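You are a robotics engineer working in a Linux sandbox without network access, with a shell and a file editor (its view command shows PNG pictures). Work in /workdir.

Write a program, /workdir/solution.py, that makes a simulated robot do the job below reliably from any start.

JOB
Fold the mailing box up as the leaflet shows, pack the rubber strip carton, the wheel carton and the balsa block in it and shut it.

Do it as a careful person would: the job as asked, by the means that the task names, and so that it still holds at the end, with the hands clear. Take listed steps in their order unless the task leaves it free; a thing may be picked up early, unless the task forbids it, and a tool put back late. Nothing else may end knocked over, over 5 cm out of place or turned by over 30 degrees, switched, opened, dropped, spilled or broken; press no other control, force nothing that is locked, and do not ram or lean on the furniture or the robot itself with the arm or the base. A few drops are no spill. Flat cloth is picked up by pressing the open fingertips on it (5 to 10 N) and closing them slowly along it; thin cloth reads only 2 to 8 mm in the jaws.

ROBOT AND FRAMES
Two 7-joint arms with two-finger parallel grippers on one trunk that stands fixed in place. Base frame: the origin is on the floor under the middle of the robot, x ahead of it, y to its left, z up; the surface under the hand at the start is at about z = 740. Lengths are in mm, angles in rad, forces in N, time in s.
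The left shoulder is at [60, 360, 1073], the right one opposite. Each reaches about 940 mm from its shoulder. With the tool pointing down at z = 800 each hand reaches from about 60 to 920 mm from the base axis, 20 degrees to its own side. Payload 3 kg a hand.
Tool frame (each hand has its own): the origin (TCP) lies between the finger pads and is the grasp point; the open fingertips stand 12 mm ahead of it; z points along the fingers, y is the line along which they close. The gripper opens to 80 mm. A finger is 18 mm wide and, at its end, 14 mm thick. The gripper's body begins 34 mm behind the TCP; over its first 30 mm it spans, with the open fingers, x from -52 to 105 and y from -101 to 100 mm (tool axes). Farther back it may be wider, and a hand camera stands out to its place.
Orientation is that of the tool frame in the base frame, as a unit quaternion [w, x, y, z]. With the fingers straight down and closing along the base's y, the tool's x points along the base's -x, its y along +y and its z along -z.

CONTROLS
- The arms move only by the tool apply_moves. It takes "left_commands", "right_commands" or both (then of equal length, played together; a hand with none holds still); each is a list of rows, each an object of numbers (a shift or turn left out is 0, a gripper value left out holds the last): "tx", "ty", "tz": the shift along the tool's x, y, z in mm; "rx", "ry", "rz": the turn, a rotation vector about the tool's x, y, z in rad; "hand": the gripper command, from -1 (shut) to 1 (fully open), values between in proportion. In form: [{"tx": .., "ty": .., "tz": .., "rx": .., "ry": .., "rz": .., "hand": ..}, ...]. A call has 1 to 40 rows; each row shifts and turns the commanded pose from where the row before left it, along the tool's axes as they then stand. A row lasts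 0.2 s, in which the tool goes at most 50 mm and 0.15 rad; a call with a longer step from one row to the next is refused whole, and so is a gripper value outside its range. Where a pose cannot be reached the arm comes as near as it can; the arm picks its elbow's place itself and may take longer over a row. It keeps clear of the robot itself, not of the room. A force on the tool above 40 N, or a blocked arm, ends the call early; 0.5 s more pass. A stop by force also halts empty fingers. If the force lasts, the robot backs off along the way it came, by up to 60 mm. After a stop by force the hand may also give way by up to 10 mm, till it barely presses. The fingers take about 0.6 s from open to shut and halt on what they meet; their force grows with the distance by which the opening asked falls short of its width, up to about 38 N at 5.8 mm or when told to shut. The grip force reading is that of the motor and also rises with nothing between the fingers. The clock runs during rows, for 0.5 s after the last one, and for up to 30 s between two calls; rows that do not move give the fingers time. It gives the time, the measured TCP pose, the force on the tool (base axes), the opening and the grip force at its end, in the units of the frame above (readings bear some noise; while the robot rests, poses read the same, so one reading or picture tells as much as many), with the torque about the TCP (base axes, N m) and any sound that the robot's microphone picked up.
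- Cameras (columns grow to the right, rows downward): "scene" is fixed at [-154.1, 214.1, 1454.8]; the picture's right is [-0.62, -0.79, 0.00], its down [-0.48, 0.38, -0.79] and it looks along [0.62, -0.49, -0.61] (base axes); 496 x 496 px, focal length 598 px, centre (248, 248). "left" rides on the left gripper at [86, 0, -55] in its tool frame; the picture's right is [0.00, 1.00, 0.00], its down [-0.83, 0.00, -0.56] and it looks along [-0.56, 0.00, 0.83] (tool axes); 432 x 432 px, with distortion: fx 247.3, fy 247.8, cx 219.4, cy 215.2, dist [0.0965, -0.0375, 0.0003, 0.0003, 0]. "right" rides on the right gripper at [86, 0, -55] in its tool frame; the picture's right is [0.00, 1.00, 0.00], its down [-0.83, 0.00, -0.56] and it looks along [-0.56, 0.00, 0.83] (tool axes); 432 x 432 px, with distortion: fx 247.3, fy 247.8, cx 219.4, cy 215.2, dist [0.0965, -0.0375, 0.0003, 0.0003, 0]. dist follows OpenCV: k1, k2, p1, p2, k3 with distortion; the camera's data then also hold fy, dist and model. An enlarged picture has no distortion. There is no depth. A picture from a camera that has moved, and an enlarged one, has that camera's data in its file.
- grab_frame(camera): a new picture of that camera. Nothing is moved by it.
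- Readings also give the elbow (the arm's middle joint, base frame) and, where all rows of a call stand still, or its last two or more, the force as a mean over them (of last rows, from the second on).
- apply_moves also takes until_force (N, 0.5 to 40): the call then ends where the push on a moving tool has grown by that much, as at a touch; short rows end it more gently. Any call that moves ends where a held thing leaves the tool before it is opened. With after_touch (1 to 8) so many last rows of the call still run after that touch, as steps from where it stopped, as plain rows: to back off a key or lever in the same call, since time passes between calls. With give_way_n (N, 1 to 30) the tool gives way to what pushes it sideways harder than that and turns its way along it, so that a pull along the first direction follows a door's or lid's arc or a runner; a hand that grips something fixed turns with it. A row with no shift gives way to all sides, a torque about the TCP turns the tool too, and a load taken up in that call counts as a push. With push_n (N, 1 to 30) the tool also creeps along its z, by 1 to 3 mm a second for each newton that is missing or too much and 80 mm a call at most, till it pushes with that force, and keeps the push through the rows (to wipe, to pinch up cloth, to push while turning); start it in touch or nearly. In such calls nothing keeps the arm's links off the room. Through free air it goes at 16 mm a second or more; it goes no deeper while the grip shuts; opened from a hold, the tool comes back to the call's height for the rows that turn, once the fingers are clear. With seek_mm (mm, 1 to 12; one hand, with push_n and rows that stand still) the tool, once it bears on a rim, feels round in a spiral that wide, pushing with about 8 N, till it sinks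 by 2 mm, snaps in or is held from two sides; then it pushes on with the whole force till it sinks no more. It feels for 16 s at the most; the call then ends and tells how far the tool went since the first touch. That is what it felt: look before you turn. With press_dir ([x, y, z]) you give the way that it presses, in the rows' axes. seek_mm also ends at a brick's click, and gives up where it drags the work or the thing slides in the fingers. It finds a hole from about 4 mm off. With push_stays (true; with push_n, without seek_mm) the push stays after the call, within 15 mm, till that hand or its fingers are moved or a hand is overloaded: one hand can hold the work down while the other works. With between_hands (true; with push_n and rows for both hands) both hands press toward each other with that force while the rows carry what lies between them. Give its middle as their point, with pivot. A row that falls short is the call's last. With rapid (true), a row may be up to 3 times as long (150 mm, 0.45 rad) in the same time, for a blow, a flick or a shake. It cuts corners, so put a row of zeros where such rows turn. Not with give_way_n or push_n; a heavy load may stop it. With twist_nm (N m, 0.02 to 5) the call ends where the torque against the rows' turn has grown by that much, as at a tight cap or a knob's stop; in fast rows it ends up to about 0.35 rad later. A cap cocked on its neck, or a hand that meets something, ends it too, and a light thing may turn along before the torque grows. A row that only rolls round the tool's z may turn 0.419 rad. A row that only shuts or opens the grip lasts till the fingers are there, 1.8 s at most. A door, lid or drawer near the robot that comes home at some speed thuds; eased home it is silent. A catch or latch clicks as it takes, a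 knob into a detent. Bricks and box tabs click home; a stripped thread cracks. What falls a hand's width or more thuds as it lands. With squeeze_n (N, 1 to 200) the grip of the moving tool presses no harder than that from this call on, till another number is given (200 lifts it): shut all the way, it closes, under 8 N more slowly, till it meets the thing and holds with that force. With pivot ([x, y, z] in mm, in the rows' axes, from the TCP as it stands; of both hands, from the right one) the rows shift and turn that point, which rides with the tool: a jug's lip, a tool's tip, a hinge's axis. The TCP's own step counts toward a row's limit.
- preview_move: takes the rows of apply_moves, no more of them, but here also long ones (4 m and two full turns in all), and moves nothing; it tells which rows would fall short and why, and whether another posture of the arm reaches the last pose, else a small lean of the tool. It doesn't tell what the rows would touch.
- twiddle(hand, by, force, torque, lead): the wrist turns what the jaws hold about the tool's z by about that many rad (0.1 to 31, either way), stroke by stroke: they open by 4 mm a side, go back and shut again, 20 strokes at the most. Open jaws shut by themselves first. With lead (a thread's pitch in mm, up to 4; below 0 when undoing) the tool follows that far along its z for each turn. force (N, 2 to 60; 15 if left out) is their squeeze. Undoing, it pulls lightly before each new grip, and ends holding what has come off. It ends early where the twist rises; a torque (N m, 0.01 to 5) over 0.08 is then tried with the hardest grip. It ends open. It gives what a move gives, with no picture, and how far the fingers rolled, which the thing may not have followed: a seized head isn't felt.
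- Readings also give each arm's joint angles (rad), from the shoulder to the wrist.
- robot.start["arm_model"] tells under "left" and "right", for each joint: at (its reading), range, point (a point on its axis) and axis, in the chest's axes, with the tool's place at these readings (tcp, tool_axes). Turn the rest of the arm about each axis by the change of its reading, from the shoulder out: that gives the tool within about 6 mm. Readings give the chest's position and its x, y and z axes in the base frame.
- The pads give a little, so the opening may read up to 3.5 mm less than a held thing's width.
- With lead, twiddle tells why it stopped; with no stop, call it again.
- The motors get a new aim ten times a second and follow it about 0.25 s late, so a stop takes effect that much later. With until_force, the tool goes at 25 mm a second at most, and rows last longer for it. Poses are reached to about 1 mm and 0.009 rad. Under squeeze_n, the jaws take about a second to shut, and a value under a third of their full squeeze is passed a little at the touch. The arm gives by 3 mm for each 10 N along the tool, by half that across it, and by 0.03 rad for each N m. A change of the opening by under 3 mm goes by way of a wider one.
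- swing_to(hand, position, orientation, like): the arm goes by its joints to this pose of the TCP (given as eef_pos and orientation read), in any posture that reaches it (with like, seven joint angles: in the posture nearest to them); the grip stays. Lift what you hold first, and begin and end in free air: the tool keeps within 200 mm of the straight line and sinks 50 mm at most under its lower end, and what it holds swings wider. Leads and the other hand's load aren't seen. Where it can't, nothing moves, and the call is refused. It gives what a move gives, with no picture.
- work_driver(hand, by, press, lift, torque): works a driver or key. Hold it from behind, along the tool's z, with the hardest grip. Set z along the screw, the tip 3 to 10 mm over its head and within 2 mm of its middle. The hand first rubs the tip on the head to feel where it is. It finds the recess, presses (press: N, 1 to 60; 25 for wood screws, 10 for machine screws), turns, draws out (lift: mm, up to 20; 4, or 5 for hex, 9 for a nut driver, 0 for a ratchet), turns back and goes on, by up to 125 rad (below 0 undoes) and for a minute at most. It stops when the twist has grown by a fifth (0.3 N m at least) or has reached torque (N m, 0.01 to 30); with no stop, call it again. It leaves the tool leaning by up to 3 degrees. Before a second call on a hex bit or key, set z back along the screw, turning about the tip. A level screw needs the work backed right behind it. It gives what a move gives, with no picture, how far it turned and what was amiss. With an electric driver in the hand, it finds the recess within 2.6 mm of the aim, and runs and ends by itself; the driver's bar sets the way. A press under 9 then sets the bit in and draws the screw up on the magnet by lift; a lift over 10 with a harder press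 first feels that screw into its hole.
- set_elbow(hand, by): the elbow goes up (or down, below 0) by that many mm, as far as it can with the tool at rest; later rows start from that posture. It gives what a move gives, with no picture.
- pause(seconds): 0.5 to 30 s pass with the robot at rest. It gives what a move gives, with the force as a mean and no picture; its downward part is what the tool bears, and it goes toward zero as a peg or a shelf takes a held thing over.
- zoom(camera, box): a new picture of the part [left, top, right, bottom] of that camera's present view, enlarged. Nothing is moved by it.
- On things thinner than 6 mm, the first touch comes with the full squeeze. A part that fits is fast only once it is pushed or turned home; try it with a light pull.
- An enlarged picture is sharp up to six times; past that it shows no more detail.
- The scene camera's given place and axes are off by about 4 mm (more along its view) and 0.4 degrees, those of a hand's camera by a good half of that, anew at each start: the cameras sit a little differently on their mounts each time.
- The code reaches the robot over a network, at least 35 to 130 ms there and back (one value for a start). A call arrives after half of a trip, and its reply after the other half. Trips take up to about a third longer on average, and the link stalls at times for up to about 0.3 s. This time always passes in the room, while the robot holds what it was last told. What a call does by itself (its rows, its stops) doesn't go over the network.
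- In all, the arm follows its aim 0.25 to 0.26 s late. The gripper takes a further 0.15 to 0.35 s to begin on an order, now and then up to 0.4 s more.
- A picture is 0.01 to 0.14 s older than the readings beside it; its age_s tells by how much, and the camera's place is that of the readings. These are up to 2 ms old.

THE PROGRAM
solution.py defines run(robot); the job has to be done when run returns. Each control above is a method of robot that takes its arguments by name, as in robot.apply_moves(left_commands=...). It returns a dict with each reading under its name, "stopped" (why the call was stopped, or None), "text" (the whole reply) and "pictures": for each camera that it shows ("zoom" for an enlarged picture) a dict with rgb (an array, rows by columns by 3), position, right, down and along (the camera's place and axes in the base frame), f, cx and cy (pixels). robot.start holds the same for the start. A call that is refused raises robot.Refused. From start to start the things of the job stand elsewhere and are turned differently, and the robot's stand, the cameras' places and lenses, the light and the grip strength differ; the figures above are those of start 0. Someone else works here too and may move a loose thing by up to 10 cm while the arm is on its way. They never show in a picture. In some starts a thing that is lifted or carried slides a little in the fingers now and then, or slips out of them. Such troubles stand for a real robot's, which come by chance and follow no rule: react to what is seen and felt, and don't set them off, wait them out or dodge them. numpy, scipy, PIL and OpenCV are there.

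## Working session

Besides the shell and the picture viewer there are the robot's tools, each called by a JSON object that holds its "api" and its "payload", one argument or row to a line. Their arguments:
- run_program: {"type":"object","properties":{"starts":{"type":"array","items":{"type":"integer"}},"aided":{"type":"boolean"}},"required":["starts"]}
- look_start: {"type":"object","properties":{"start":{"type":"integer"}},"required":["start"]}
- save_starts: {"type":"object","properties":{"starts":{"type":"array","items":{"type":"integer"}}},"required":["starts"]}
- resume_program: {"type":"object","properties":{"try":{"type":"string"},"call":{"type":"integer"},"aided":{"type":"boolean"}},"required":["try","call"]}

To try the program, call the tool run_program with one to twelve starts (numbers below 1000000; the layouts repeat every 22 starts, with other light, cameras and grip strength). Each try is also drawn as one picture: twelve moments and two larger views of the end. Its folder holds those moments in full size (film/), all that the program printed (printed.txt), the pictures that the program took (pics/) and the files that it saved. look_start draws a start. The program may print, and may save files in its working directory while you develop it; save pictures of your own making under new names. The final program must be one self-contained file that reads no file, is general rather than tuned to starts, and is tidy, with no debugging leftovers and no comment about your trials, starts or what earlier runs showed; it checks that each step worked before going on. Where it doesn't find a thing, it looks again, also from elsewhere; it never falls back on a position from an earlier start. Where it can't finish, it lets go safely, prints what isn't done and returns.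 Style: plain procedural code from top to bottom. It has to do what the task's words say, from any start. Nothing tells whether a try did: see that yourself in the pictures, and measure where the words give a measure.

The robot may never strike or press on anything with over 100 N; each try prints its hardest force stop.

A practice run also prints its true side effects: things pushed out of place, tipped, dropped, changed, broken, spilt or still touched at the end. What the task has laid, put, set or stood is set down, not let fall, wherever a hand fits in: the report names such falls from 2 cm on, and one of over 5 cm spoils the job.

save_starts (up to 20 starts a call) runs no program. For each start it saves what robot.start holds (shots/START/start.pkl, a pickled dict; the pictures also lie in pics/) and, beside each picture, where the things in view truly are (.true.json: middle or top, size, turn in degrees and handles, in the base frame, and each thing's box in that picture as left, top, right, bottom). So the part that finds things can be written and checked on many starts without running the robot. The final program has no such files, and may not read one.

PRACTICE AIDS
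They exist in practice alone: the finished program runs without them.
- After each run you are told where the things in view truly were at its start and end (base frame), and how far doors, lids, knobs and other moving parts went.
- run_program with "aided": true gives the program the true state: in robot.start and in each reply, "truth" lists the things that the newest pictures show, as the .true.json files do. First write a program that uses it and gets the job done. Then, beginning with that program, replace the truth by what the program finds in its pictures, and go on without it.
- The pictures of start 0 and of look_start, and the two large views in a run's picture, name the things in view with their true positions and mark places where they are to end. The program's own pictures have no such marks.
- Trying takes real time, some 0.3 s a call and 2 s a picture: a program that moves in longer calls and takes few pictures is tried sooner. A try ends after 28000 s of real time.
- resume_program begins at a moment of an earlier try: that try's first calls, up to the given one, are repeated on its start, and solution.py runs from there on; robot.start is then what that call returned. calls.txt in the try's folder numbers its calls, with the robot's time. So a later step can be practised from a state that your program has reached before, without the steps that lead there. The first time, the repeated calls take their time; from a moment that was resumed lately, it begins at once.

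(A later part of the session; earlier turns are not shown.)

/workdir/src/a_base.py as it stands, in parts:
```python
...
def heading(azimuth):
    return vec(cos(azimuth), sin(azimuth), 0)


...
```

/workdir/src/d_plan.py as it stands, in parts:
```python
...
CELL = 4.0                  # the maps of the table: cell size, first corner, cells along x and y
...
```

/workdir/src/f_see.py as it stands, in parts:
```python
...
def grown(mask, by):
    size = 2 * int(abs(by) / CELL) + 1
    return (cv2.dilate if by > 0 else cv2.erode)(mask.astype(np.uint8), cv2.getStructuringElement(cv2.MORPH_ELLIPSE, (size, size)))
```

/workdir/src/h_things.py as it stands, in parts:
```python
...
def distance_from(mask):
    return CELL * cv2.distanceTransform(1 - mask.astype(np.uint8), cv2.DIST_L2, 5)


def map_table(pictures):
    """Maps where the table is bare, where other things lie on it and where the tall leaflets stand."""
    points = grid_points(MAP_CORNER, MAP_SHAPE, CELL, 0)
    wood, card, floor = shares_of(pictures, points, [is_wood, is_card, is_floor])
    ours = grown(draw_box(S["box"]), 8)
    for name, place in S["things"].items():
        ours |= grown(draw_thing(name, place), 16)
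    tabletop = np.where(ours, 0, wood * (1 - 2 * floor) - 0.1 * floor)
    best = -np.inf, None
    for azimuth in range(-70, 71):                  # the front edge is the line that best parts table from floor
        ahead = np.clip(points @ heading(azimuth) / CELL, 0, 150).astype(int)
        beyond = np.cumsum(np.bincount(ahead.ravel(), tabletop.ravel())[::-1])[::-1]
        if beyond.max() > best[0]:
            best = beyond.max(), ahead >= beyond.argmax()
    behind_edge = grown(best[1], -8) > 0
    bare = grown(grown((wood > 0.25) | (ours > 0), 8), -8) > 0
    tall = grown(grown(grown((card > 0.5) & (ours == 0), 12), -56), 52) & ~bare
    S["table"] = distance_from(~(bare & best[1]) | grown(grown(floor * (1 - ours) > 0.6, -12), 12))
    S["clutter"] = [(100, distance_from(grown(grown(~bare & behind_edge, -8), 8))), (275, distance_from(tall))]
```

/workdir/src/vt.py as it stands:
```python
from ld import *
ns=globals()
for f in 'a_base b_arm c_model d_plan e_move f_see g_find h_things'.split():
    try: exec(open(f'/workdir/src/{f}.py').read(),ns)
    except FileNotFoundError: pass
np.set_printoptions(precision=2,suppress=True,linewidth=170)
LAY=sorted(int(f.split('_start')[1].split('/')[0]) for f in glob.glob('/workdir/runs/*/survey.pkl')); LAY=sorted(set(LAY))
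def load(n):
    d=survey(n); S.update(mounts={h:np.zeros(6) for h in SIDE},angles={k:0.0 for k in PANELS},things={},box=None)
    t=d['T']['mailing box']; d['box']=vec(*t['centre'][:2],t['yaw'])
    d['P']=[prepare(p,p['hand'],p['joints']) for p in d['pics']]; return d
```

View /tmp/a.png

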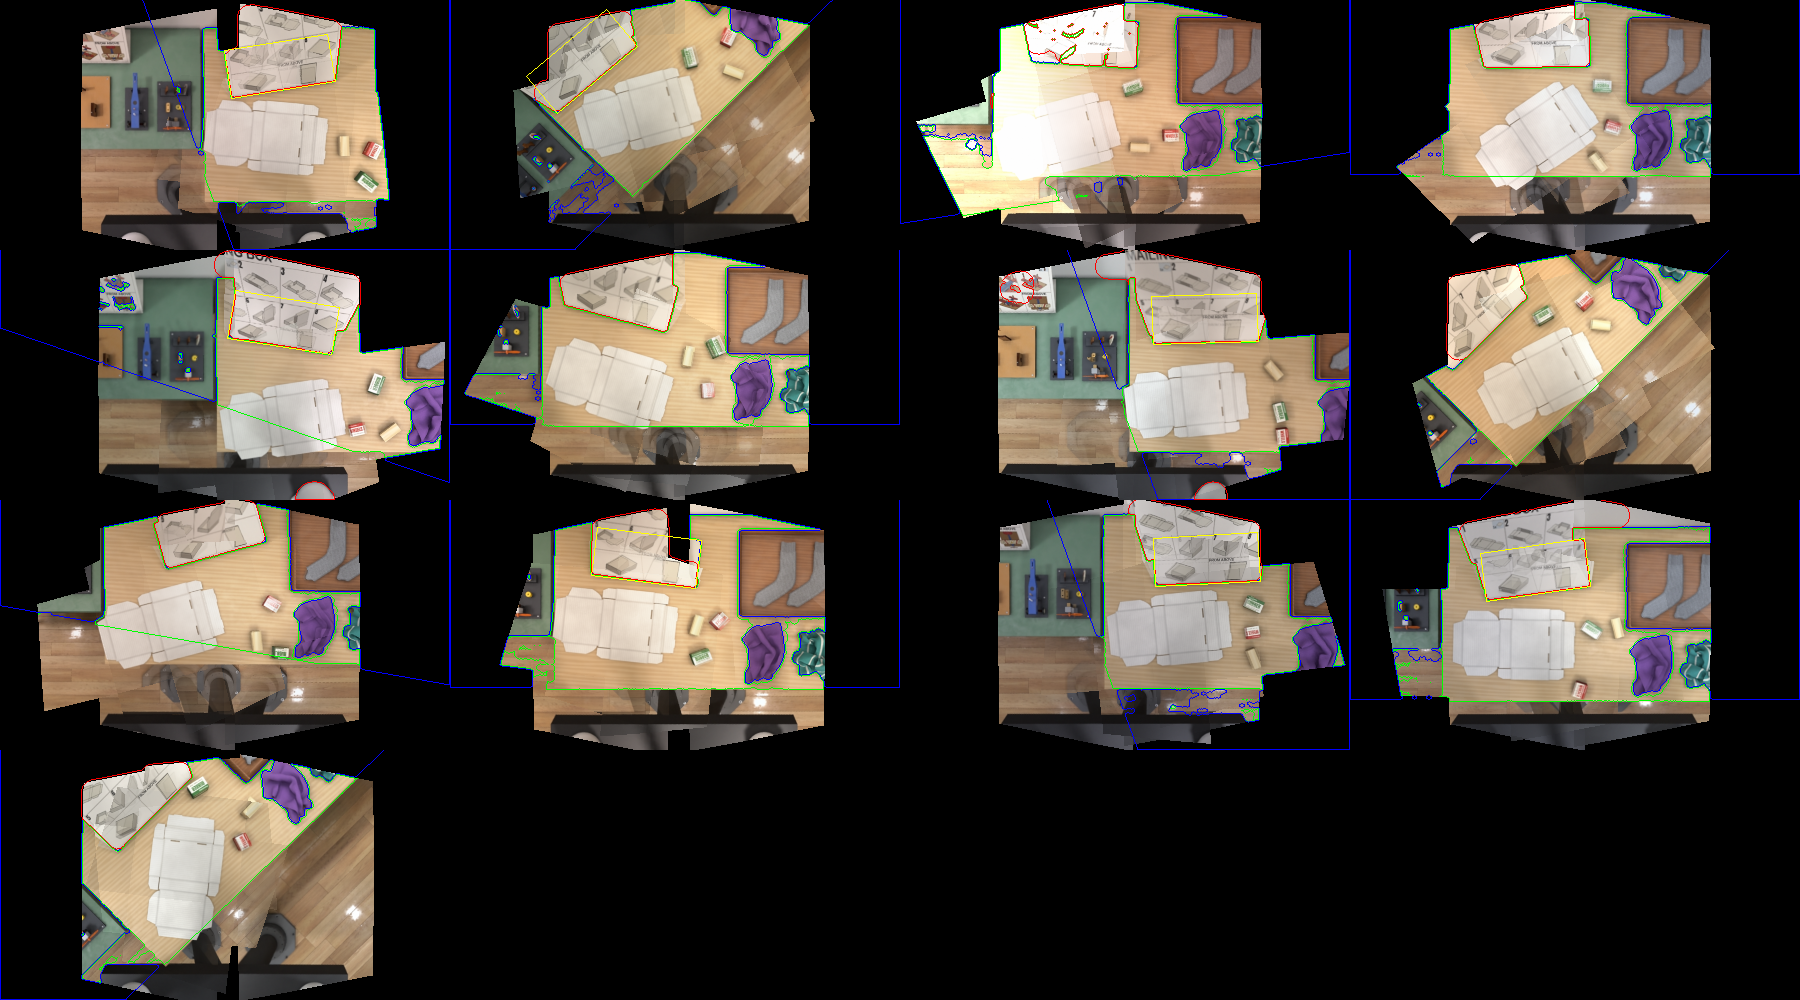

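```bash
cd /workdir/src; python3 - <<'E'
s=open('h_things.py').read()
s=s.replace("np.where(ours, 0, wood * (1 - 2 * floor) - 0.1 * floor)","np.where(ours, 0, wood * (1 - floor) - floor)")
s=s.replace('''        ahead = np.clip(points @ heading(azimuth) / CELL, 0, 150).astype(int)
        beyond = np.cumsum(np.bincount(ahead.ravel(), tabletop.ravel())[::-1])[::-1]
        if beyond.max() > best[0]:
            best = beyond.max(), ahead >= beyond.argmax()
''','''        ahead = np.clip(points @ heading(azimuth) / CELL, 0, 200).astype(int)
        step = np.correlate(np.bincount(ahead.ravel(), tabletop.ravel()), [-1] * 5 + [1] * 5)[25:120]
        if step.max() > best[0]:
            best = step.max(), ahead >= step.argmax() + 30
''')
s=s.replace("range(-70, 71): ","range(-60, 61): ")
s=s.replace("distance_from(~(bare & best[1]) | grown(grown(floor * (1 - ours) > 0.6, -12), 12))","distance_from(1 - grown(grown(bare & best[1] & (grown(floor * (1 - ours) > 0.6, -4) == 0), -24), 24))")
open('h_things.py','w').write(s)
E
python3 vmap.py
```

```text
0 0.6; 1 0.6; 2 0.6; 3 0.6; 4 0.6; 5 0.6; 6 0.6; 7 0.7; 8 0.6; 9 0.6; 10 0.6; 11 0.6; 17 0.6; 
```

View /tmp/a.png

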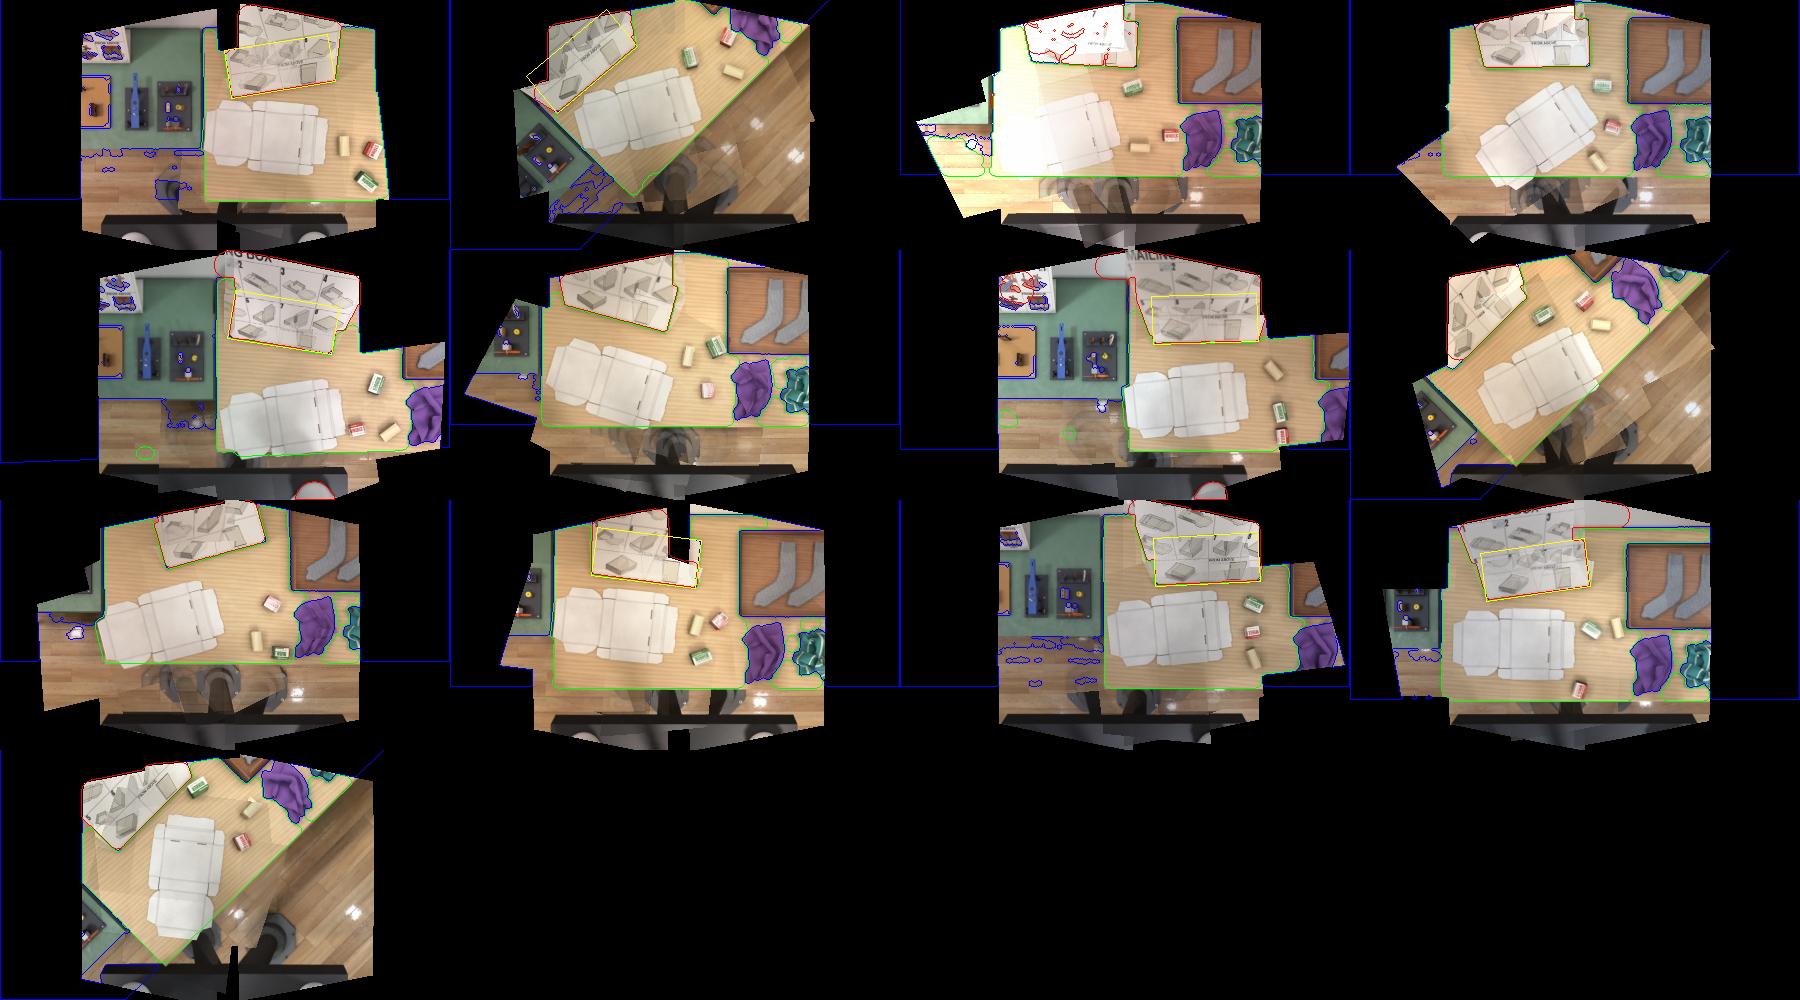

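```bash
cd /workdir; cat dev/e11.py; for r in 028 029 030 031 032 033 034; do echo == $r; grep -v '^  File\|^$' runs/${r}_start9/printed.txt | cut -c1-170 | tail -n 42; done | head -190
```

```text
def run(robot):
    init(robot); frame('left'); rebox()
    RH=lean(90,15); RR=face(-90); h='right'
    take_wall('left',-1,30,RH); ang()
    carry('left',-1,30,RH,490,165,0)
    move(left=tipat(-96.5,30,16.5,RH),step=2.5); st('left','down'); ang()
    o=V(-50,-79,0); u=V(0,-1,0); L=97
    P=lambda uu,z: edge_pose(o,u,RR,uu,z)
    move(**{h:[P(L+8,70),P(L+8,4)]},grip=0)
    move(**{h:[P(L+7,-1),P(L-4,-1)]},step=2); st(h,'edge')
    e=(inbox(meas(h)[0])-o)@u-9-L; print('edge off by',e); L+=e
    move(**{h:[P(L*C(a)-7.5,L*S(a)-1) for a in (0,2,5,10,15,20,25,30)]},step=7); st(h,'up'); ang(); st('left')
    move(**{h:[P(L+2,L*S(30)),P(L+6,4)]},step=15); ang('rest')
    move(**{h:[P(L+4,-0.5),P(L-4,-0.5)]},step=3.5); st(h,'edge')
    Q=lambda a:edge_pose(o+V(np.interp(a,[50,90],[0,40]),0,0),u,RR,L*C(a)-np.interp(a,[0,35,60,90],[5,6,4,0]),max(-0.5,L*S(a)-np.interp(a,[0,4,35,60,90],[0,7,8,12,13])))
    move(**{h:[Q(a) for a in (4,10,20,30,40,50)]},step=12); st(h,'50'); ang()
    move(**{h:[Q(a) for a in (60,75,90)]},step=15); st(h,'90'); ang()
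    for A in (((-75,37,-5),(-55,38,5)),((-35,39,15),(-12,39,25)),((10,23,25),(28,25,25)),((45,28,25),(60,30,25)),((75,30,25),(90,30,25))):
        move(**{h:[roll_pose(x,RR,psi,r) for psi,r,x in A]},step=10); st(h,A[-1][0]); ang(); state()
    for push in (5,8):
        move(**{h:roll_pose(25,RR,90,30,push)},step=2); st(h,push); ang()
    move(**{h:[roll_pose(25,RR,90,30,-8),tipat(25,-45,90,RR)]},step=15); ang('rest')
    move(right=W((-30,-230,150),RR)); grip('left',45); rise('left',100); ang('free'); overview()
== 028
 l p=[-96.8  49.9  32.2] F=[-2.9  3.  21.2] w=2.9 
    rest LS=90 RS=75 LFE=84 RFE=81 LBE=81 RBE=80 FW=25 WT=4 IW=1 box [0. 0. 1.] yaw 0.0 tilt 0
2nd r p=[  -4.7 -125.3   78. ] F=[-0.4 -3.1  3.2] w=0.2 
     LS=90 RS=75 LFE=88 RFE=81 LBE=81 RBE=80 FW=64 WT=12 IW=8 box [0. 1. 1.] yaw 1.0 tilt 0
open r p=[  -4.9 -125.3   78.3] F=[-0.5 -1.1  2.9] w=39.4 
     LS=90 RS=74 LFE=89 RFE=85 LBE=81 RBE=80 FW=77 WT=12 IW=9 box [0. 1. 1.] yaw 1.0 tilt 0
(80, 22, 14) r p=[  -4.5 -105.3   83. ] F=[ 1.1 -2.6 -2.5] w=39.3 
     LS=91 RS=74 LFE=90 RFE=92 LBE=81 RBE=80 FW=91 WT=10 IW=6 BW=1 box [2. 3. 5.] yaw 2.0 tilt 2
(90, 25, 16) r p=[ -3.4 -92.5  79.7] F=[ 3.  -8.  -0.7] w=38.3 
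     LS=91 RS=75 LFE=111 RFE=97 LBE=81 RBE=80 FW=92 WT=26 IW=12 BW=1 box [3. 4. 5.] yaw 3.0 tilt 2
(90, 36, 24) r p=[ -3.5 -83.6  73.2] F=[ 2.  -5.4  0.5] w=38.8 
     LS=91 RS=76 LFE=114 RFE=103 LBE=81 RBE=80 FW=92 WT=45 IW=12 box [3. 5. 3.] yaw 3.0 tilt 1
(90, 48, 34) r p=[ -2.7 -78.1  62.6] F=[ 1.7 -6.2  4.2] w=39.0 
     LS=90 RS=81 LFE=114 RFE=108 LBE=81 RBE=80 FW=92 WT=62 IW=11 box [3. 5. 1.] yaw 3.0 tilt 0
(90, 58, 40) r p=[ -2.9 -77.   58.2] F=[ 2.6 -9.2 14.9] w=39.0 
     LS=90 RS=85 LFE=113 RFE=109 LBE=81 RBE=80 FW=92 WT=74 IW=11 box [3. 5. 1.] yaw 3.0 tilt 0
  #  t 151.1 swivel [34, 24] gap 47
36 r p=[ -2.5 -72.5  56.6] F=[-0.7 -9.6 23.7] w=38.4 
     LS=90 RS=90 LFE=110 RFE=111 LBE=81 RBE=80 FW=92 WT=85 IW=10 box [3. 5. 1.] yaw 3.0 tilt 0
  stopped: stopped in row 2 (right hand): the force on the tool passed its limit at 42 N (the readings are from after the stop); the commanded pose is now the measured on
28 r p=[ -0.7 -70.6  58. ] F=[ 0.8 -2.2  3.2] w=40.5 
     LS=90 RS=88 LFE=94 RFE=95 LBE=81 RBE=80 FW=91 WT=82 IW=8 box [5. 5. 2.] yaw 2.0 tilt 0
20 r p=[ -5.3 -70.   30.7] F=[0.1 3.  4.3] w=38.1 
     LS=90 RS=90 LFE=90 RFE=92 LBE=81 RBE=80 FW=90 WT=98 IW=44 box [2. 0. 1.] yaw 0.0 tilt 0
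  gap 11
30 r p=[ -6.1 -65.8  29.4] F=[0.2 1.2 3.2] w=30.6 
     LS=90 RS=90 LFE=90 RFE=90 LBE=81 RBE=80 FW=90 WT=98 IW=46 box [1. 0. 1.] yaw 0.0 tilt 0
  gap 16
20 r p=[ -7.  -70.3  29.5] F=[-1.4  3.5  1.2] w=21.9 
     LS=90 RS=90 LFE=90 RFE=90 LBE=81 RBE=80 FW=90 WT=98 IW=59 box [ 1. -1.  1.] yaw 0.0 tilt 0
  gap 21
10 r p=[ -6.9 -73.3  30.1] F=[-1.8  7.3  1.9] w=20.2 
     LS=90 RS=90 LFE=90 RFE=90 LBE=81 RBE=80 FW=89 WT=95 IW=64 box [ 1. -2.  2.] yaw 0.0 tilt 0
shut r p=[ -6.9 -73.4  30.1] F=[-2.8  8.   3. ] w=20.2 
     LS=90 RS=90 LFE=90 RFE=90 LBE=81 RBE=80 FW=89 WT=95 IW=64 box [ 1. -2.  2.] yaw 0.0 tilt 0
[]
  #  t 160.2 swivel [34, 23] gap 18
  gap 24
    rest LS=90 RS=79 LFE=87 RFE=81 LBE=81 RBE=80 FW=52 WT=55 IW=34 box [2. 2. 1.] yaw 0.0 tilt 0
    free LS=77 LFE=80 RFE=81 LBE=81 RBE=80 FW=51 WT=55 IW=34 box [2. 2. 1.] yaw 0.0 tilt 0
16 things
     LS=77 RS=79 LFE=80 RFE=81 LBE=81 RBE=80 FW=51 WT=55 IW=34 box [0. 0. 1.] yaw 0.0 tilt 0
== 029
{'left_grip_width': 2.6, 'left_grasp_force': 22.9, 'right_grip_width': 20.0, 'right_grasp_force': 21.4}
mailing box inner wall [  1. -67.  26.] [  1. -76.  46.] 64.6
mailing box front wall [  0. -82.  24.] [  0. -81.   2.] 88.6
mailing box wall top [  0. -79.  47.] [  0. -82.  47.] 94.6
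mailing box back wall [  2. 100.   1.] [ 2. 77.  1.] 0.1
== 030
open r p=[ -6.8 -71.6  31.8] F=[-0.2  2.4  1.7] w=32.2 
      [87.8, 87.8, 61.2, 89.2] 1.7 [ 1. -1.  1.] 0
  gap 15
down r p=[ -4.3 -73.7  17.6] F=[-0.1  4.4  1.8] w=32.4 
      [88.6, 93.8, 65.6, 89.6] 2.2 [ 1. -2.  1.] 0
20 r p=[ -5.3 -72.7  16.7] F=[-1.1  6.5  0.1] w=23.2 
      [88.5, 89.7, 71.8, 89.3] 9.1 [ 0. -4.  2.] 0
  gap 18
shut r p=[ -5.2 -79.   17.2] F=[0.7 3.5 3.4] w=8.8 
      [90.0, 71.3, 108.9, 88.3] 23.2 [ 0. -3.  1.] 0
  gap 11
('tilt', -5) r p=[ -4.1 -77.8  17.6] F=[0.8 2.3 2. ] w=9.7 
      [90.5, 75.5, 104.8, 88.5] 23.4 [ 1. -2.  2.] 0
  gap 19
('tilt', 5) r p=[ -5.3 -79.3  16.4] F=[-0.3  5.2  0.9] w=9.5 
      [89.7, 75.6, 104.8, 88.5] 22.8 [ 0. -3.  2.] 0
('tilt', 10) r p=[ -5.4 -79.9  15.9] F=[-2.1  7.9  1.8] w=10.9 
      [89.7, 75.5, 104.8, 88.5] 22.8 [ 1. -4.  1.] 0
  gap 19
('tilt', 0) r p=[ -5.  -79.   16.4] F=[0.2 7.1 0.6] w=9.4 
      [89.9, 79.7, 100.8, 88.7] 22.8 [ 0. -3.  2.] 0
  gap 18
('z', 9) r p=[ -5.5 -79.3  17.9] F=[ 1.9  6.3 -1.5] w=9.4 
      [89.6, 79.8, 100.7, 88.7] 23.1 [ 0. -4.  3.] 1
  gap 18
('z', 12) r p=[ -4.8 -79.1  19.8] F=[ 1.3  4.1 -2.1] w=9.4 
      [89.6, 79.5, 101.0, 88.7] 22.7 [ 1. -3.  4.] 1
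  gap 19
('z', 6) r p=[ -4.8 -79.3  17. ] F=[-0.5  5.5  2.8] w=9.4 
      [89.7, 79.9, 100.6, 88.7] 23.3 [ 0. -3.  2.] 0
open r p=[ -5.1 -79.3  16.7] F=[ 0.2  0.3 -0.2] w=30.1 
      [89.4, 80.0, 98.9, 88.7] 0.0 [2. 1. 2.] 0
== 031
open r p=[  -4.5 -125.1   83.6] F=[ 0.2 -1.4  3.1] w=39.7 
     LS=90 RS=74 LFE=89 RFE=85 LBE=81 RBE=80 FW=75 WT=12 IW=9 box [1. 1. 1.] yaw 1.0 tilt 0
(77, 20, 10) r p=[  -4.8 -112.6   88.4] F=[ 0.6 -1.2 -0.7] w=39.6 
     LS=90 RS=74 LFE=89 RFE=89 LBE=81 RBE=80 FW=87 WT=7 IW=4 box [1. 1. 2.] yaw 1.0 tilt 0
(81, 35, 11) r p=[ -4.9 -98.3  85.2] F=[ 2.3 -3.5  1.5] w=38.9 
     LS=90 RS=74 LFE=94 RFE=94 LBE=81 RBE=80 FW=91 WT=17 IW=12 box [1. 1. 1.] yaw 1.0 tilt 0
(84, 52, 12) r p=[ -4.6 -86.7  76.3] F=[-0.2 -4.   4.9] w=39.3 
     LS=90 RS=76 LFE=99 RFE=101 LBE=81 RBE=80 FW=91 WT=40 IW=13 box [1. 1. 1.] yaw 1.0 tilt 0
(86, 70, 14) r p=[ -4.7 -78.9  62.8] F=[-1.5 -5.2  4.3] w=39.0 
     LS=90 RS=83 LFE=104 RFE=108 LBE=81 RBE=80 FW=91 WT=65 IW=13 box [1. 1. 1.] yaw 1.0 tilt 0
(88, 85, 18) r p=[ -3.5 -75.4  55.5] F=[-1.7 -6.6 15.8] w=38.9 
     LS=90 RS=90 LFE=108 RFE=109 LBE=81 RBE=80 FW=91 WT=84 IW=11 box [1. 1. 1.] yaw 1.0 tilt 0
  gap 19
30 r p=[ -2.9 -70.1  56.4] F=[-2.1 -9.6 31.2] w=37.9 
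     LS=90 RS=91 LFE=108 RFE=109 LBE=81 RBE=80 FW=91 WT=83 IW=15 box [1. 1. 1.] yaw 1.0 tilt 0
  gap 18
  stopped: stopped in row 2 (right hand): the force on the tool passed its limit at 43 N (the readings are from after the stop); the commanded pose is now the measured on
20 r p=[ -2.2 -69.1  56.4] F=[ 1.  -0.5  1.9] w=41.0 
     LS=90 RS=88 LFE=90 RFE=95 LBE=81 RBE=80 FW=90 WT=82 IW=18 box [2. 1. 1.] yaw 1.0 tilt 0
  gap 18
6 r p=[ -4.8 -70.   18.3] F=[-0.1  3.   1.8] w=38.6 
     LS=90 RS=90 LFE=90 RFE=92 LBE=81 RBE=80 FW=90 WT=98 IW=53 box [ 1. -1.  1.] yaw 0.0 tilt 0
  gap 21
shut r p=[ -4.6 -76.   17.2] F=[-0.3  2.1  1.5] w=9.3 
     LS=90 RS=88 LFE=90 RFE=90 LBE=81 RBE=80 FW=90 WT=71 IW=109 box [1. 0. 1.] yaw 0.0 tilt 0
tion: [0.0, 0.001, 1.0, -0.003]
right_ft_force: [-0.3, 2.1, 1.5]
right_mean force: [-0.2, 0.83, 1.82]
right_ft_torque: [-0.02, 0.03, 0.11]
right_grip_width: 9.3
right_grasp_force: 22.7
right_joint angles: [0.295, 0.819, 0.52, 1.871, -0.665, 0.635, 1.234]
right_elbow: [317.0, -238.7, 1235.8]
right joints allow a turn about the tool's z of: [1.745, -5.061]
chest position: [-0.2, 0.2, 1072.9]
chest axes: [[1.0, 0.0, 0.0001], [0.0, 1.0, 0.0], [-0.0001, 0.0, 1.0]]
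stops so far: 1, the hardest at 43 N ['stopped', 'text', 't', 'left_eef_pos', 'left_orientation', 'left_ft_force', 'left_mean force', 'left_ft_torque', 'left_grip_width',
  gap 22
    rest LS=90 RS=88 LFE=90 RFE=90 LBE=81 RBE=80 FW=90 WT=75 IW=104 box [1. 1. 2.] yaw 0.0 tilt 0
    free LS=90 RS=88 LFE=90 RFE=90 LBE=81 RBE=80 FW=90 WT=76 IW=103 box [1. 1. 1.] yaw 0.0 tilt 0
16 things
     LS=90 RS=88 RFE=90 LBE=81 RBE=80 FW=90 WT=76 IW=103 box [0. 0. 1.] yaw 0.0 tilt 0
== 032
     LS=90 RS=75 LFE=88 RFE=81 LBE=81 RBE=80 FW=57 WT=13 IW=11 box [0. 0. 1.] yaw 0.0 tilt 0
    rest LS=90 RS=75 LFE=84 RFE=81 LBE=81 RBE=80 FW=25 WT=3 IW=1 box [0. 0. 1.] yaw 0.0 tilt 0
2nd r p=[  -4.5 -124.5   82.3] F=[-1.2 -1.9  2.3] w=0.2 
     LS=90 RS=75 LFE=88 RFE=81 LBE=81 RBE=80 FW=64 WT=10 IW=7 box [1. 1. 1.] yaw 1.0 tilt 0
open r p=[  -4.3 -125.1   83.2] F=[ 1.1 -1.7  3.1] w=43.3 
     LS=90 RS=74 LFE=89 RFE=85 LBE=81 RBE=80 FW=78 WT=11 IW=8 box [1. 1. 1.] yaw 1.0 tilt 0
(77, 20, 10, 29) r p=[  -4.9 -115.8   85.6] F=[-1.2 -2.7 -0.9] w=43.0 
     LS=90 RS=74 LFE=89 RFE=88 LBE=81 RBE=80 FW=86 WT=7 IW=4 box [1. 1. 2.] yaw 1.0 tilt 0
(80, 35, 13, 27) r p=[  -4.7 -102.9   82. ] F=[-0.2 -2.6  5.4] w=43.2 
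     LS=90 RS=74 LFE=90 RFE=93 LBE=81 RBE=80 FW=91 WT=15 IW=11 box [1. 1. 1.] yaw 1.0 tilt 0
(82, 52, 16, 26) r p=[ -5.  -92.5  74.3] F=[-1.4  0.1  8.5] w=43.9 
     LS=90 RS=75 LFE=90 RFE=100 LBE=81 RBE=80 FW=91 WT=38 IW=13 box [1. 1. 1.] yaw 1.0 tilt 0
(84, 68, 20, 26) r p=[ -4.9 -85.9  62.4] F=[-1.8 -0.4  6.7] w=43.8 
     LS=90 RS=81 LFE=90 RFE=107 LBE=81 RBE=80 FW=90 WT=63 IW=13 box [1. 1. 1.] yaw 1.0 tilt 0
(86, 80, 25, 26) r p=[ -5.  -83.9  55. ] F=[-4.  -2.  10.7] w=43.5 
     LS=90 RS=91 LFE=90 RFE=106 LBE=81 RBE=80 FW=91 WT=88 IW=9 box [1. 1. 1.] yaw 1.0 tilt 0
34 r p=[ -3.6 -78.2  55.8] F=[-2.2 -5.4 21.6] w=42.4 
     LS=90 RS=92 LFE=90 RFE=103 LBE=81 RBE=80 FW=91 WT=92 IW=10 box [1. 1. 1.] yaw 1.0 tilt 0
  gap 22
  stopped: stopped in row 3 (right hand): the force on the tool passed its limit at 42 N (the readings are from after the stop); the commanded pose is now the measured on
22 r p=[ -2.  -74.2  56.1] F=[ 0.8 -0.4  3.4] w=44.9 
     LS=89 RS=90 LFE=90 RFE=97 LBE=81 RBE=80 FW=90 WT=91 IW=8 box [2. 1. 2.] yaw 1.0 tilt 0
  gap 21
6 r p=[ -5.  -72.6  17.3] F=[-0.5  2.7  1.7] w=42.4 
     LS=90 RS=90 LFE=90 RFE=92 LBE=81 RBE=80 FW=90 WT=97 IW=54 box [ 0. -2.  1.] yaw 0.0 tilt 0
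  gap 20
shut r p=[ -4.5 -76.5  16.2] F=[ 1.7 -1.7  1.5] w=9.3 
     LS=90 RS=88 LFE=90 RFE=90 LBE=81 RBE=80 FW=90 WT=72 IW=108 box [ 0. -1.  1.] yaw 0.0 tilt 0
  gap 22
    rest LS=90 RS=88 LFE=90 RFE=90 LBE=81 RBE=80 FW=90 WT=76 IW=102 box [0. 0. 1.] yaw 0.0 tilt 0
  SOUND 160.0 heard: click, click
47 r p=[ -4.4 -75.4  61. ] F=[ 0.2 -1.   6.2] w=0.0 
     LS=90 RS=89 LFE=90 RFE=90 LBE=81 RBE=80 FW=90 WT=81 IW=98 box [0. 0. 1.] yaw 0.0 tilt 0
44 r p=[ -4.4 -75.2  60.8] F=[-2.3  0.2 13. ] w=0.0 
     LS=90 RS=89 LFE=90 RFE=90 LBE=81 RBE=80 FW=90 WT=81 IW=98 box [0. 0. 1.] yaw 0.0 tilt 0
41 r p=[ -4.3 -74.6  60.3] F=[-4.1 -3.4 20.6] w=0.0 
     LS=90 RS=89 LFE=90 RFE=91 LBE=81 RBE=80 FW=91 WT=86 IW=94 box [0. 0. 1.] yaw 0.0 tilt 0
52 r p=[ -5.1 -76.8  62. ] F=[ 0.7  0.  -0.4] w=0.0 
     LS=90 RS=89 LFE=90 RFE=90 LBE=81 RBE=80 FW=89 WT=86 IW=93 box [0. 0. 1.] yaw 0.0 tilt 0
    free LS=90 RS=89 LFE=90 RFE=90 LBE=81 RBE=80 FW=89 WT=86 IW=93 box [1. 1. 1.] yaw 0.0 tilt 0
16 things
     LS=90 RS=89 RFE=90 LBE=81 RBE=80 FW=89 WT=86 IW=93 box [0. 0. 1.] yaw 0.0 tilt 0
== 033
edge r p=[  -3.  -186.8   12.5] F=[ 0.6 -8.9  2.9] w=0.2 
2nd r p=[  -4.5 -124.2   86.9] F=[-0.7 -2.7  0.3] w=0.2 
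     LS=90 RS=75 LFE=88 RFE=81 LBE=81 RBE=80 FW=63 WT=8 IW=6 box [1. 1. 1.] yaw 1.0 tilt 0
open r p=[  -4.  -124.2   89. ] F=[-0.1 -3.   5.2] w=43.0 
     LS=90 RS=74 LFE=89 RFE=85 LBE=81 RBE=80 FW=77 WT=10 IW=7 box [1. 1. 1.] yaw 1.0 tilt 0
(77, 20, 10, 34) r p=[  -5.3 -114.    93.6] F=[-0.3 -2.  -0.9] w=43.4 
     LS=90 RS=74 LFE=90 RFE=89 LBE=81 RBE=80 FW=87 WT=7 IW=5 box [1. 1. 3.] yaw 1.0 tilt 1
(81, 35, 13, 33) r p=[ -4.7 -97.5  88.3] F=[-1.7 -4.8  4.6] w=42.8 
     LS=90 RS=74 LFE=92 RFE=94 LBE=81 RBE=80 FW=91 WT=18 IW=13 box [1. 1. 1.] yaw 1.0 tilt 0
(83, 52, 16, 32) r p=[ -4.9 -85.7  80.9] F=[-0.9 -0.3  5.8] w=43.5 
     LS=90 RS=76 LFE=91 RFE=101 LBE=81 RBE=80 FW=91 WT=42 IW=13 box [1. 1. 1.] yaw 1.0 tilt 0
(85, 66, 22, 32) r p=[ -5.  -79.2  67.2] F=[-1.8  0.5  5.7] w=43.4 
     LS=90 RS=83 LFE=90 RFE=107 LBE=81 RBE=80 FW=91 WT=67 IW=12 box [1. 1. 1.] yaw 1.0 tilt 0
  gap 23
(86, 76, 30, 32) r p=[ -4.5 -76.5  59.6] F=[-1.9 -1.3  8. ] w=42.7 
     LS=90 RS=90 LFE=90 RFE=103 LBE=81 RBE=80 FW=91 WT=87 IW=11 box [1. 1. 1.] yaw 1.0 tilt 0
  gap 24
34 r p=[ -4.1 -74.2  51.2] F=[-0.9 -1.7 12.4] w=43.2 
     LS=90 RS=92 LFE=90 RFE=96 LBE=81 RBE=80 FW=91 WT=97 IW=15 box [1. 1. 1.] yaw 1.0 tilt 0
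  gap 20
27 r p=[ -4.1 -72.3  42.1] F=[0.8 2.2 7.7] w=44.2 
```

```bash
cd /workdir; grep -l 'drag(' dev/e*.py; for d in runs/0[0-2]*; do if [ -f $d/solution.py ] && sed -n '/^def run/,$p' $d/solution.py | grep -q 'drag('; then echo $d; sed -n '/^def run/,$p' $d/solution.py | grep -n 'drag('; head -12 $d/printed.txt | cut -c1-150; fi; done; for r in 040 041 042; do echo == $r; tail -n 28 runs/${r}_start9/printed.txt | cut -c1-150; done; cat runs/042_start9/calls.txt | tail -5
```

```text
runs/019_start9
3:    drag(-65,-30,5.6)
 l p=[ -0.  199.9  15.1] F=[-3.8  0.5  7.8] w=0.1 
 r p=[  0.4 -48.8  15.3] F=[-0.1  0.2  3.4] w=0.1 
 l p=[  0.9 199.8  15.2] F=[3.1 1.9 6.3] w=0.1 
 r p=[  0.5 -50.2  15.4] F=[ 1.5 -0.   5.4] w=0.1 
      box [23.  9.  2.] yaw -2.0 tilt 0
16 things
      box [0. 0. 2.] yaw -2.0 tilt 0
press l p=[ 1.9 39.6 17.6] F=[-3.5  0.6 18.1] w=0.1 
edge r p=[-152.6  -55.1   12.3] F=[-6.6 -1.8  1.4] w=0.1 
up r p=[-143.8  -56.1   33.6] F=[-7.6 -3.5 -1.7] w=0.1 
     LS=28 box [4.  1.1 1. ] yaw -1.0 tilt 0
    rest LS=8 box [4.  0.1 1. ] yaw -1.0 tilt 0
== 040
{'score': 56, 'gap': 27, 'margin': np.float64(0.66), 'sw': (35, 35), 'left': array([-0.7,  0.9,  0.8,  2.3, -0.7,  0.2, -1. ]), 'right': array([ 0.2, 
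swing left 0.4 took 2.0 None 0.01
swing right 0.0 took 2.5 None 0.04
press l p=[ 25.9 245.6  17.3] F=[-6.3  1.3 25.4] w=80.0 
  #  t 491.5 swivel [34, 33] gap 75
edge off -2.0 f 5.5 z 1.1
up r p=[-134.4  181.    27.9] F=[-5.5 -1.  -1.6] w=0.3 
     LS=89 RS=89 LBE=81 RBE=80 WT=86 IW=93 LW=34 RW=86 FL=86 box [ 2. -0.  2.] yaw 1.0 tilt 0
    rest LS=89 RS=89 LBE=81 RBE=80 WT=86 IW=93 LW=19 RW=86 FL=86 box [ 2. -0.  2.] yaw 1.0 tilt 0
  gap 17
top r p=[-82.2 181.2  31.7] F=[-0.8 -3.2  4.3] w=0.3 
     LS=89 RS=89 LBE=81 RBE=80 WT=86 IW=93 LW=143 RW=86 FL=86 box [ 2. -0.  1.] yaw 1.0 tilt 0
  gap 15
158 r p=[-78.8 181.1  26.3] F=[-0.1  0.1  3.9] w=0.3 
[('left lid wing', 155.2), ('right lid wing', 86.5)]
  gap 21
[('left lid wing', 92.8), ('right lid wing', 86.5)]
  gap 17
  gap 13
168 r p=[-78.1 181.1  21.2] F=[-2.6  0.   2.2] w=0.3 
[('left lid wing', 166.1), ('right lid wing', 86.5)]
  gap 22
[('left lid wing', 99.8), ('right lid wing', 86.5)]
    rest LS=89 RS=89 LBE=81 RBE=79 WT=86 IW=93 LW=100 RW=86 FL=86 box [ 2. -0.  2.] yaw 1.0 tilt 0
  #  t 543.1 swivel [34, 36] gap 44
16 things
     LS=89 RS=89 LBE=81 RBE=79 WT=86 IW=93 LW=100 FL=86 box [0. 0. 1.] yaw 1.0 tilt 0
== 041
28 F [-0.3  0.6 -0.6] e [-0.3 -0.4  0.2] {'LID': -0.0, 'LW': 99.8, 'RW': 86.5, 'FL': 86.6} [-0. -1.  1.] 0
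rest F [0.6 0.2 0.3] e [-0.4  0.6 -0.6] {'LID': 0.0, 'LW': 99.8, 'RW': 86.5, 'FL': 86.6} [-0. -1.  1.] 0
under F [-1.1  8.1  2.3] e [-0.   3.7 -0.6] {'LID': -0.0, 'LW': 99.8, 'RW': 86.5, 'FL': 97.4} [-0. -1.  1.] 0
(10, 7) F [ 0.9 10.3  1.7] e [ 0.1  3.4 -0.1] {'LID': 7.2, 'LW': 99.8, 'RW': 86.5, 'FL': 116.4} [ 0.9 -4.   1. ] 0
(20, 15) F [-0.2 -0.4  0.3] e [ 0.2 -0.4  1. ] {'BW': 0.0, 'LID': -0.0, 'LW': 99.8, 'RW': 86.5, 'FL': 86.6} [ 0.9 -4.   1. ] 0
(35, 25) F [-0.1  0.8 -0.3] e [-0.8 -1.3  0.6] {'BW': 0.0, 'LID': -0.0, 'LW': 99.8, 'RW': 86.5, 'FL': 86.6} [ 0.9 -4.   1. ] 0
(50, 35) F [ 0.6 -0.3  0.3] e [-0.2 -0.1  1.3] {'BW': 0.0, 'LID': -0.0, 'LW': 99.8, 'RW': 86.5} [ 0.9 -4.   1. ] 0
(62, 43) F [-0.2  0.6  0.2] e [ 0.1 -1.2  1.2] {'BW': 0.0, 'LID': -0.0, 'LW': 99.8, 'RW': 86.5} [ 0.9 -4.   1. ] 0
(72, 48) F [ 0.2 -0.7  0.3] e [0.3 0.2 0.6] {'BW': 0.0, 'LID': -0.0, 'LW': 99.8, 'RW': 86.5} [ 0.9 -4.   1. ] 0
(78, 54) F [-0.3 -0.6 -0.5] e [-0.4 -0.6  0.6] {'BW': 0.0, 'LID': -0.0, 'LW': 99.7} [ 0.9 -4.   1. ] 0
  #  t 573.4 swivel [46, 34] gap 53
free F [ 0.1 -0.3  0. ] e [-0.3 -0.5  0.5] {'BW': 0.0, 'LID': -0.0, 'LW': 99.7} [-0.1 -3.   1. ] 0
(80, 60) F [ 0.2  0.1 -0.3] e [ 0.2 -0.3  0.4] {'BW': 0.0, 'LID': -0.0, 'LW': 99.7} [-0.1 -3.   1. ] 0
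(80, 66) F [0.5 0.2 0.7] e [ 0.2  0.  -0.5] {'BW': 0.0, 'LID': -0.0, 'LW': 99.7} [-0.1 -3.   1. ] 0
(80, 75) F [-0.5  0.3 -0.2] e [ 0.  -0.5  0.1] {'BW': 0.0, 'LID': -0.0, 'LW': 99.7} [-0.1 -3.   1. ] 0
(79, 84) F [0.2 0.2 1.3] e [-0.4 -0.1 -0.7] {'BW': 0.0, 'LID': -0.0, 'LW': 99.7} [-0.1 -3.   1. ] 0
(78, 90) F [-0.8  0.2 -0.2] e [-0.2 -0.7 -1.1] {'BW': 0.0, 'LID': -0.0, 'LW': 99.7} [-0.1 -3.   1. ] 0
(80, 92) F [ 0.3  0.7 -0.4] e [-0.5 -0.4 -0.8] {'BW': 0.0, 'LID': -0.0, 'LW': 99.7} [-0.1 -3.   1. ] 0
(85, 91) F [-0.1 -0.2 -0.2] e [ 0.1 -1.   0. ] {'BW': 0.0, 'LID': -0.0, 'LW': 99.7} [-0.1 -3.   1. ] 0
(90, 90) F [ 0.1 -0.  -0.7] e [ 0.5 -0.5  0.2] {'BW': 0.0, 'LID': -0.0, 'LW': 99.7} [-0.1 -3.   1. ] 0
(90, 92) F [-0.1  0.2  0.3] e [ 0.4 -0.2 -0.1] {'BW': 0.0, 'LID': -0.0, 'LW': 99.7} [-0.1 -3.   1. ] 0
held F [-0.2  0.1 -0.6] e [ 0.4 -0.2 -0.1] {'BW': 0.0, 'LID': -0.0, 'LW': 99.7} [-0.1 -3.   1. ] 0
3 F [-0.2 -0.1 -0.7] e [ 0.6 -0.3  0.2] {'BW': 0.0, 'LID': -0.0, 'LW': 99.7} [-0.1 -3.   1. ] 0
6 F [-0.2 -0.4  0.5] e [ 0.5 -0.2  0.1] {'BW': 0.0, 'LID': -0.0, 'LW': 99.7} [-0.1 -3.   1. ] 0
10 F [-0.6  1.  -0.2] e [-0.6 -0.6 -0.7] {'BW': 0.0, 'LID': -0.0, 'LW': 99.7} [-0.1 -3.   1. ] 0
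20 F [-0.3 -0.5 -0.4] e [-0.5  0.   0. ] {'BW': 0.0, 'LID': -0.0, 'LW': 99.7} [-0.1 -3.   1. ] 0
60 F [ 1.2  0.1 -0.4] e [ 1.  -0.2  0.3] {'BW': 0.0, 'LID': -0.0, 'LW': 99.7} [-0.1 -3.   1. ] 0
later F [ 0.4 -0.5 -0.8] e [ 1.  -0.5  0.1] {'BW': 0.0, 'LID': -0.0, 'LW': 99.7} [-0.1 -3.   1. ] 0
== 042
under [-1.9  1.8  0.7] LID=6 LW=100 RW=86 FL=93 [-0. -2.  1.] 0
(2, 15) [1.3 8.3 1.2] LID=13 LW=100 RW=86 FL=92 [ 0.9 -3.   1. ] 0
(14, 19) [1.2 3.8 0.9] BW=5 LID=28 LW=100 RW=86 FL=87 [ 0.9 -4.   1. ] 0
(24, 22) [-0.8  2.   0.8] BW=14 LID=33 LW=100 RW=86 FL=87 [ 0.9 -4.   1. ] 0
(35, 25) [-0.3 -0.3 -0.5] BW=21 LID=41 LW=100 RW=86 FL=87 [ 0.9 -3.   2. ] 1
(50, 35) [-0.5  0.9 -0.6] BW=21 LID=69 LW=100 RW=86 FL=87 [ 0.9 -3.   1. ] 0
(62, 43) [-0.9  1.   1.2] LID=88 LW=100 RW=86 FL=87 [ 0.9 -3.   1. ] 0
  stopped: stopped in row 2 (left hand): the force on the tool passed its limit at 46 N (the readings are from after the stop); the commanded pose is 
(72, 48) [ 1.3 -0.5 -1. ] BW=3 LID=37 LW=100 FL=86 [ 2.9 -7.1  1. ] 0
(78, 54) [1.1 1.  0.4] BW=3 LID=37 LW=100 RW=87 [ 2.9 -7.1  1. ] 0
  #  t 575.6 swivel [45, 33] gap 57
free [ 0.9  1.2 -1.2] BW=3 LID=37 LW=100 [ 2.9 -7.1  1. ] 0
(80, 60) [0.1 1.3 0.1] BW=3 LID=37 LW=100 [ 2.9 -7.1  1. ] 0
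(80, 66) [-0.1 -0.3 -0.1] BW=3 LID=37 LW=100 [ 2.9 -7.1  1. ] 0
(80, 75) [0.  0.3 0.2] BW=3 LID=37 LW=100 [ 2.9 -7.1  1. ] 0
(79, 84) [-0.9 -0.4  0.7] BW=3 LID=37 LW=100 [ 2.9 -7.1  1. ] 0
(78, 90) [-0.7  0.5 -0.8] BW=3 LID=37 LW=100 [ 2.9 -7.1  1. ] 0
(80, 92) [-0.4  0.2  1.2] BW=3 LID=37 LW=100 [ 2.9 -7.1  1. ] 0
(85, 91) [0.4 0.5 0.6] BW=3 LID=37 LW=100 [ 2.9 -7.1  1. ] 0
(90, 90) [ 0.5  0.5 -0.3] BW=3 LID=37 LW=100 [ 2.9 -7.1  1. ] 0
(90, 92) [-0.5 -0.5 -1.1] BW=3 LID=37 LW=100 [ 2.9 -7.1  1. ] 0
held [ 1.3 -0.1 -0.6] BW=3 LID=37 LW=100 [ 2.9 -7.1  1. ] 0
3 [ 0.7 -0.2 -0.3] BW=3 LID=37 LW=100 [ 2.9 -7.1  1. ] 0
6 [ 0.3  0.5 -0.5] BW=3 LID=37 LW=100 [ 2.9 -7.1  1. ] 0
10 [-0.3 -0.8 -0.1] BW=3 LID=37 LW=100 [ 2.9 -7.1  1. ] 0
20 [ 0.6 -0.1  0.6] BW=3 LID=37 LW=100 [ 2.9 -7.1  1. ] 0
60 [-0.  -0.2 -0.2] BW=3 LID=37 LW=100 [ 2.9 -7.1  1. ] 0
later [-0.3 -0.2  0.2] BW=3 LID=37 LW=100 [ 2.9 -7.1  1. ] 0
271 610.4 s apply_moves
272 611.1 s apply_moves
273 612.5 s apply_moves
274 633.0 s pause
275 633.1 s zoom
```

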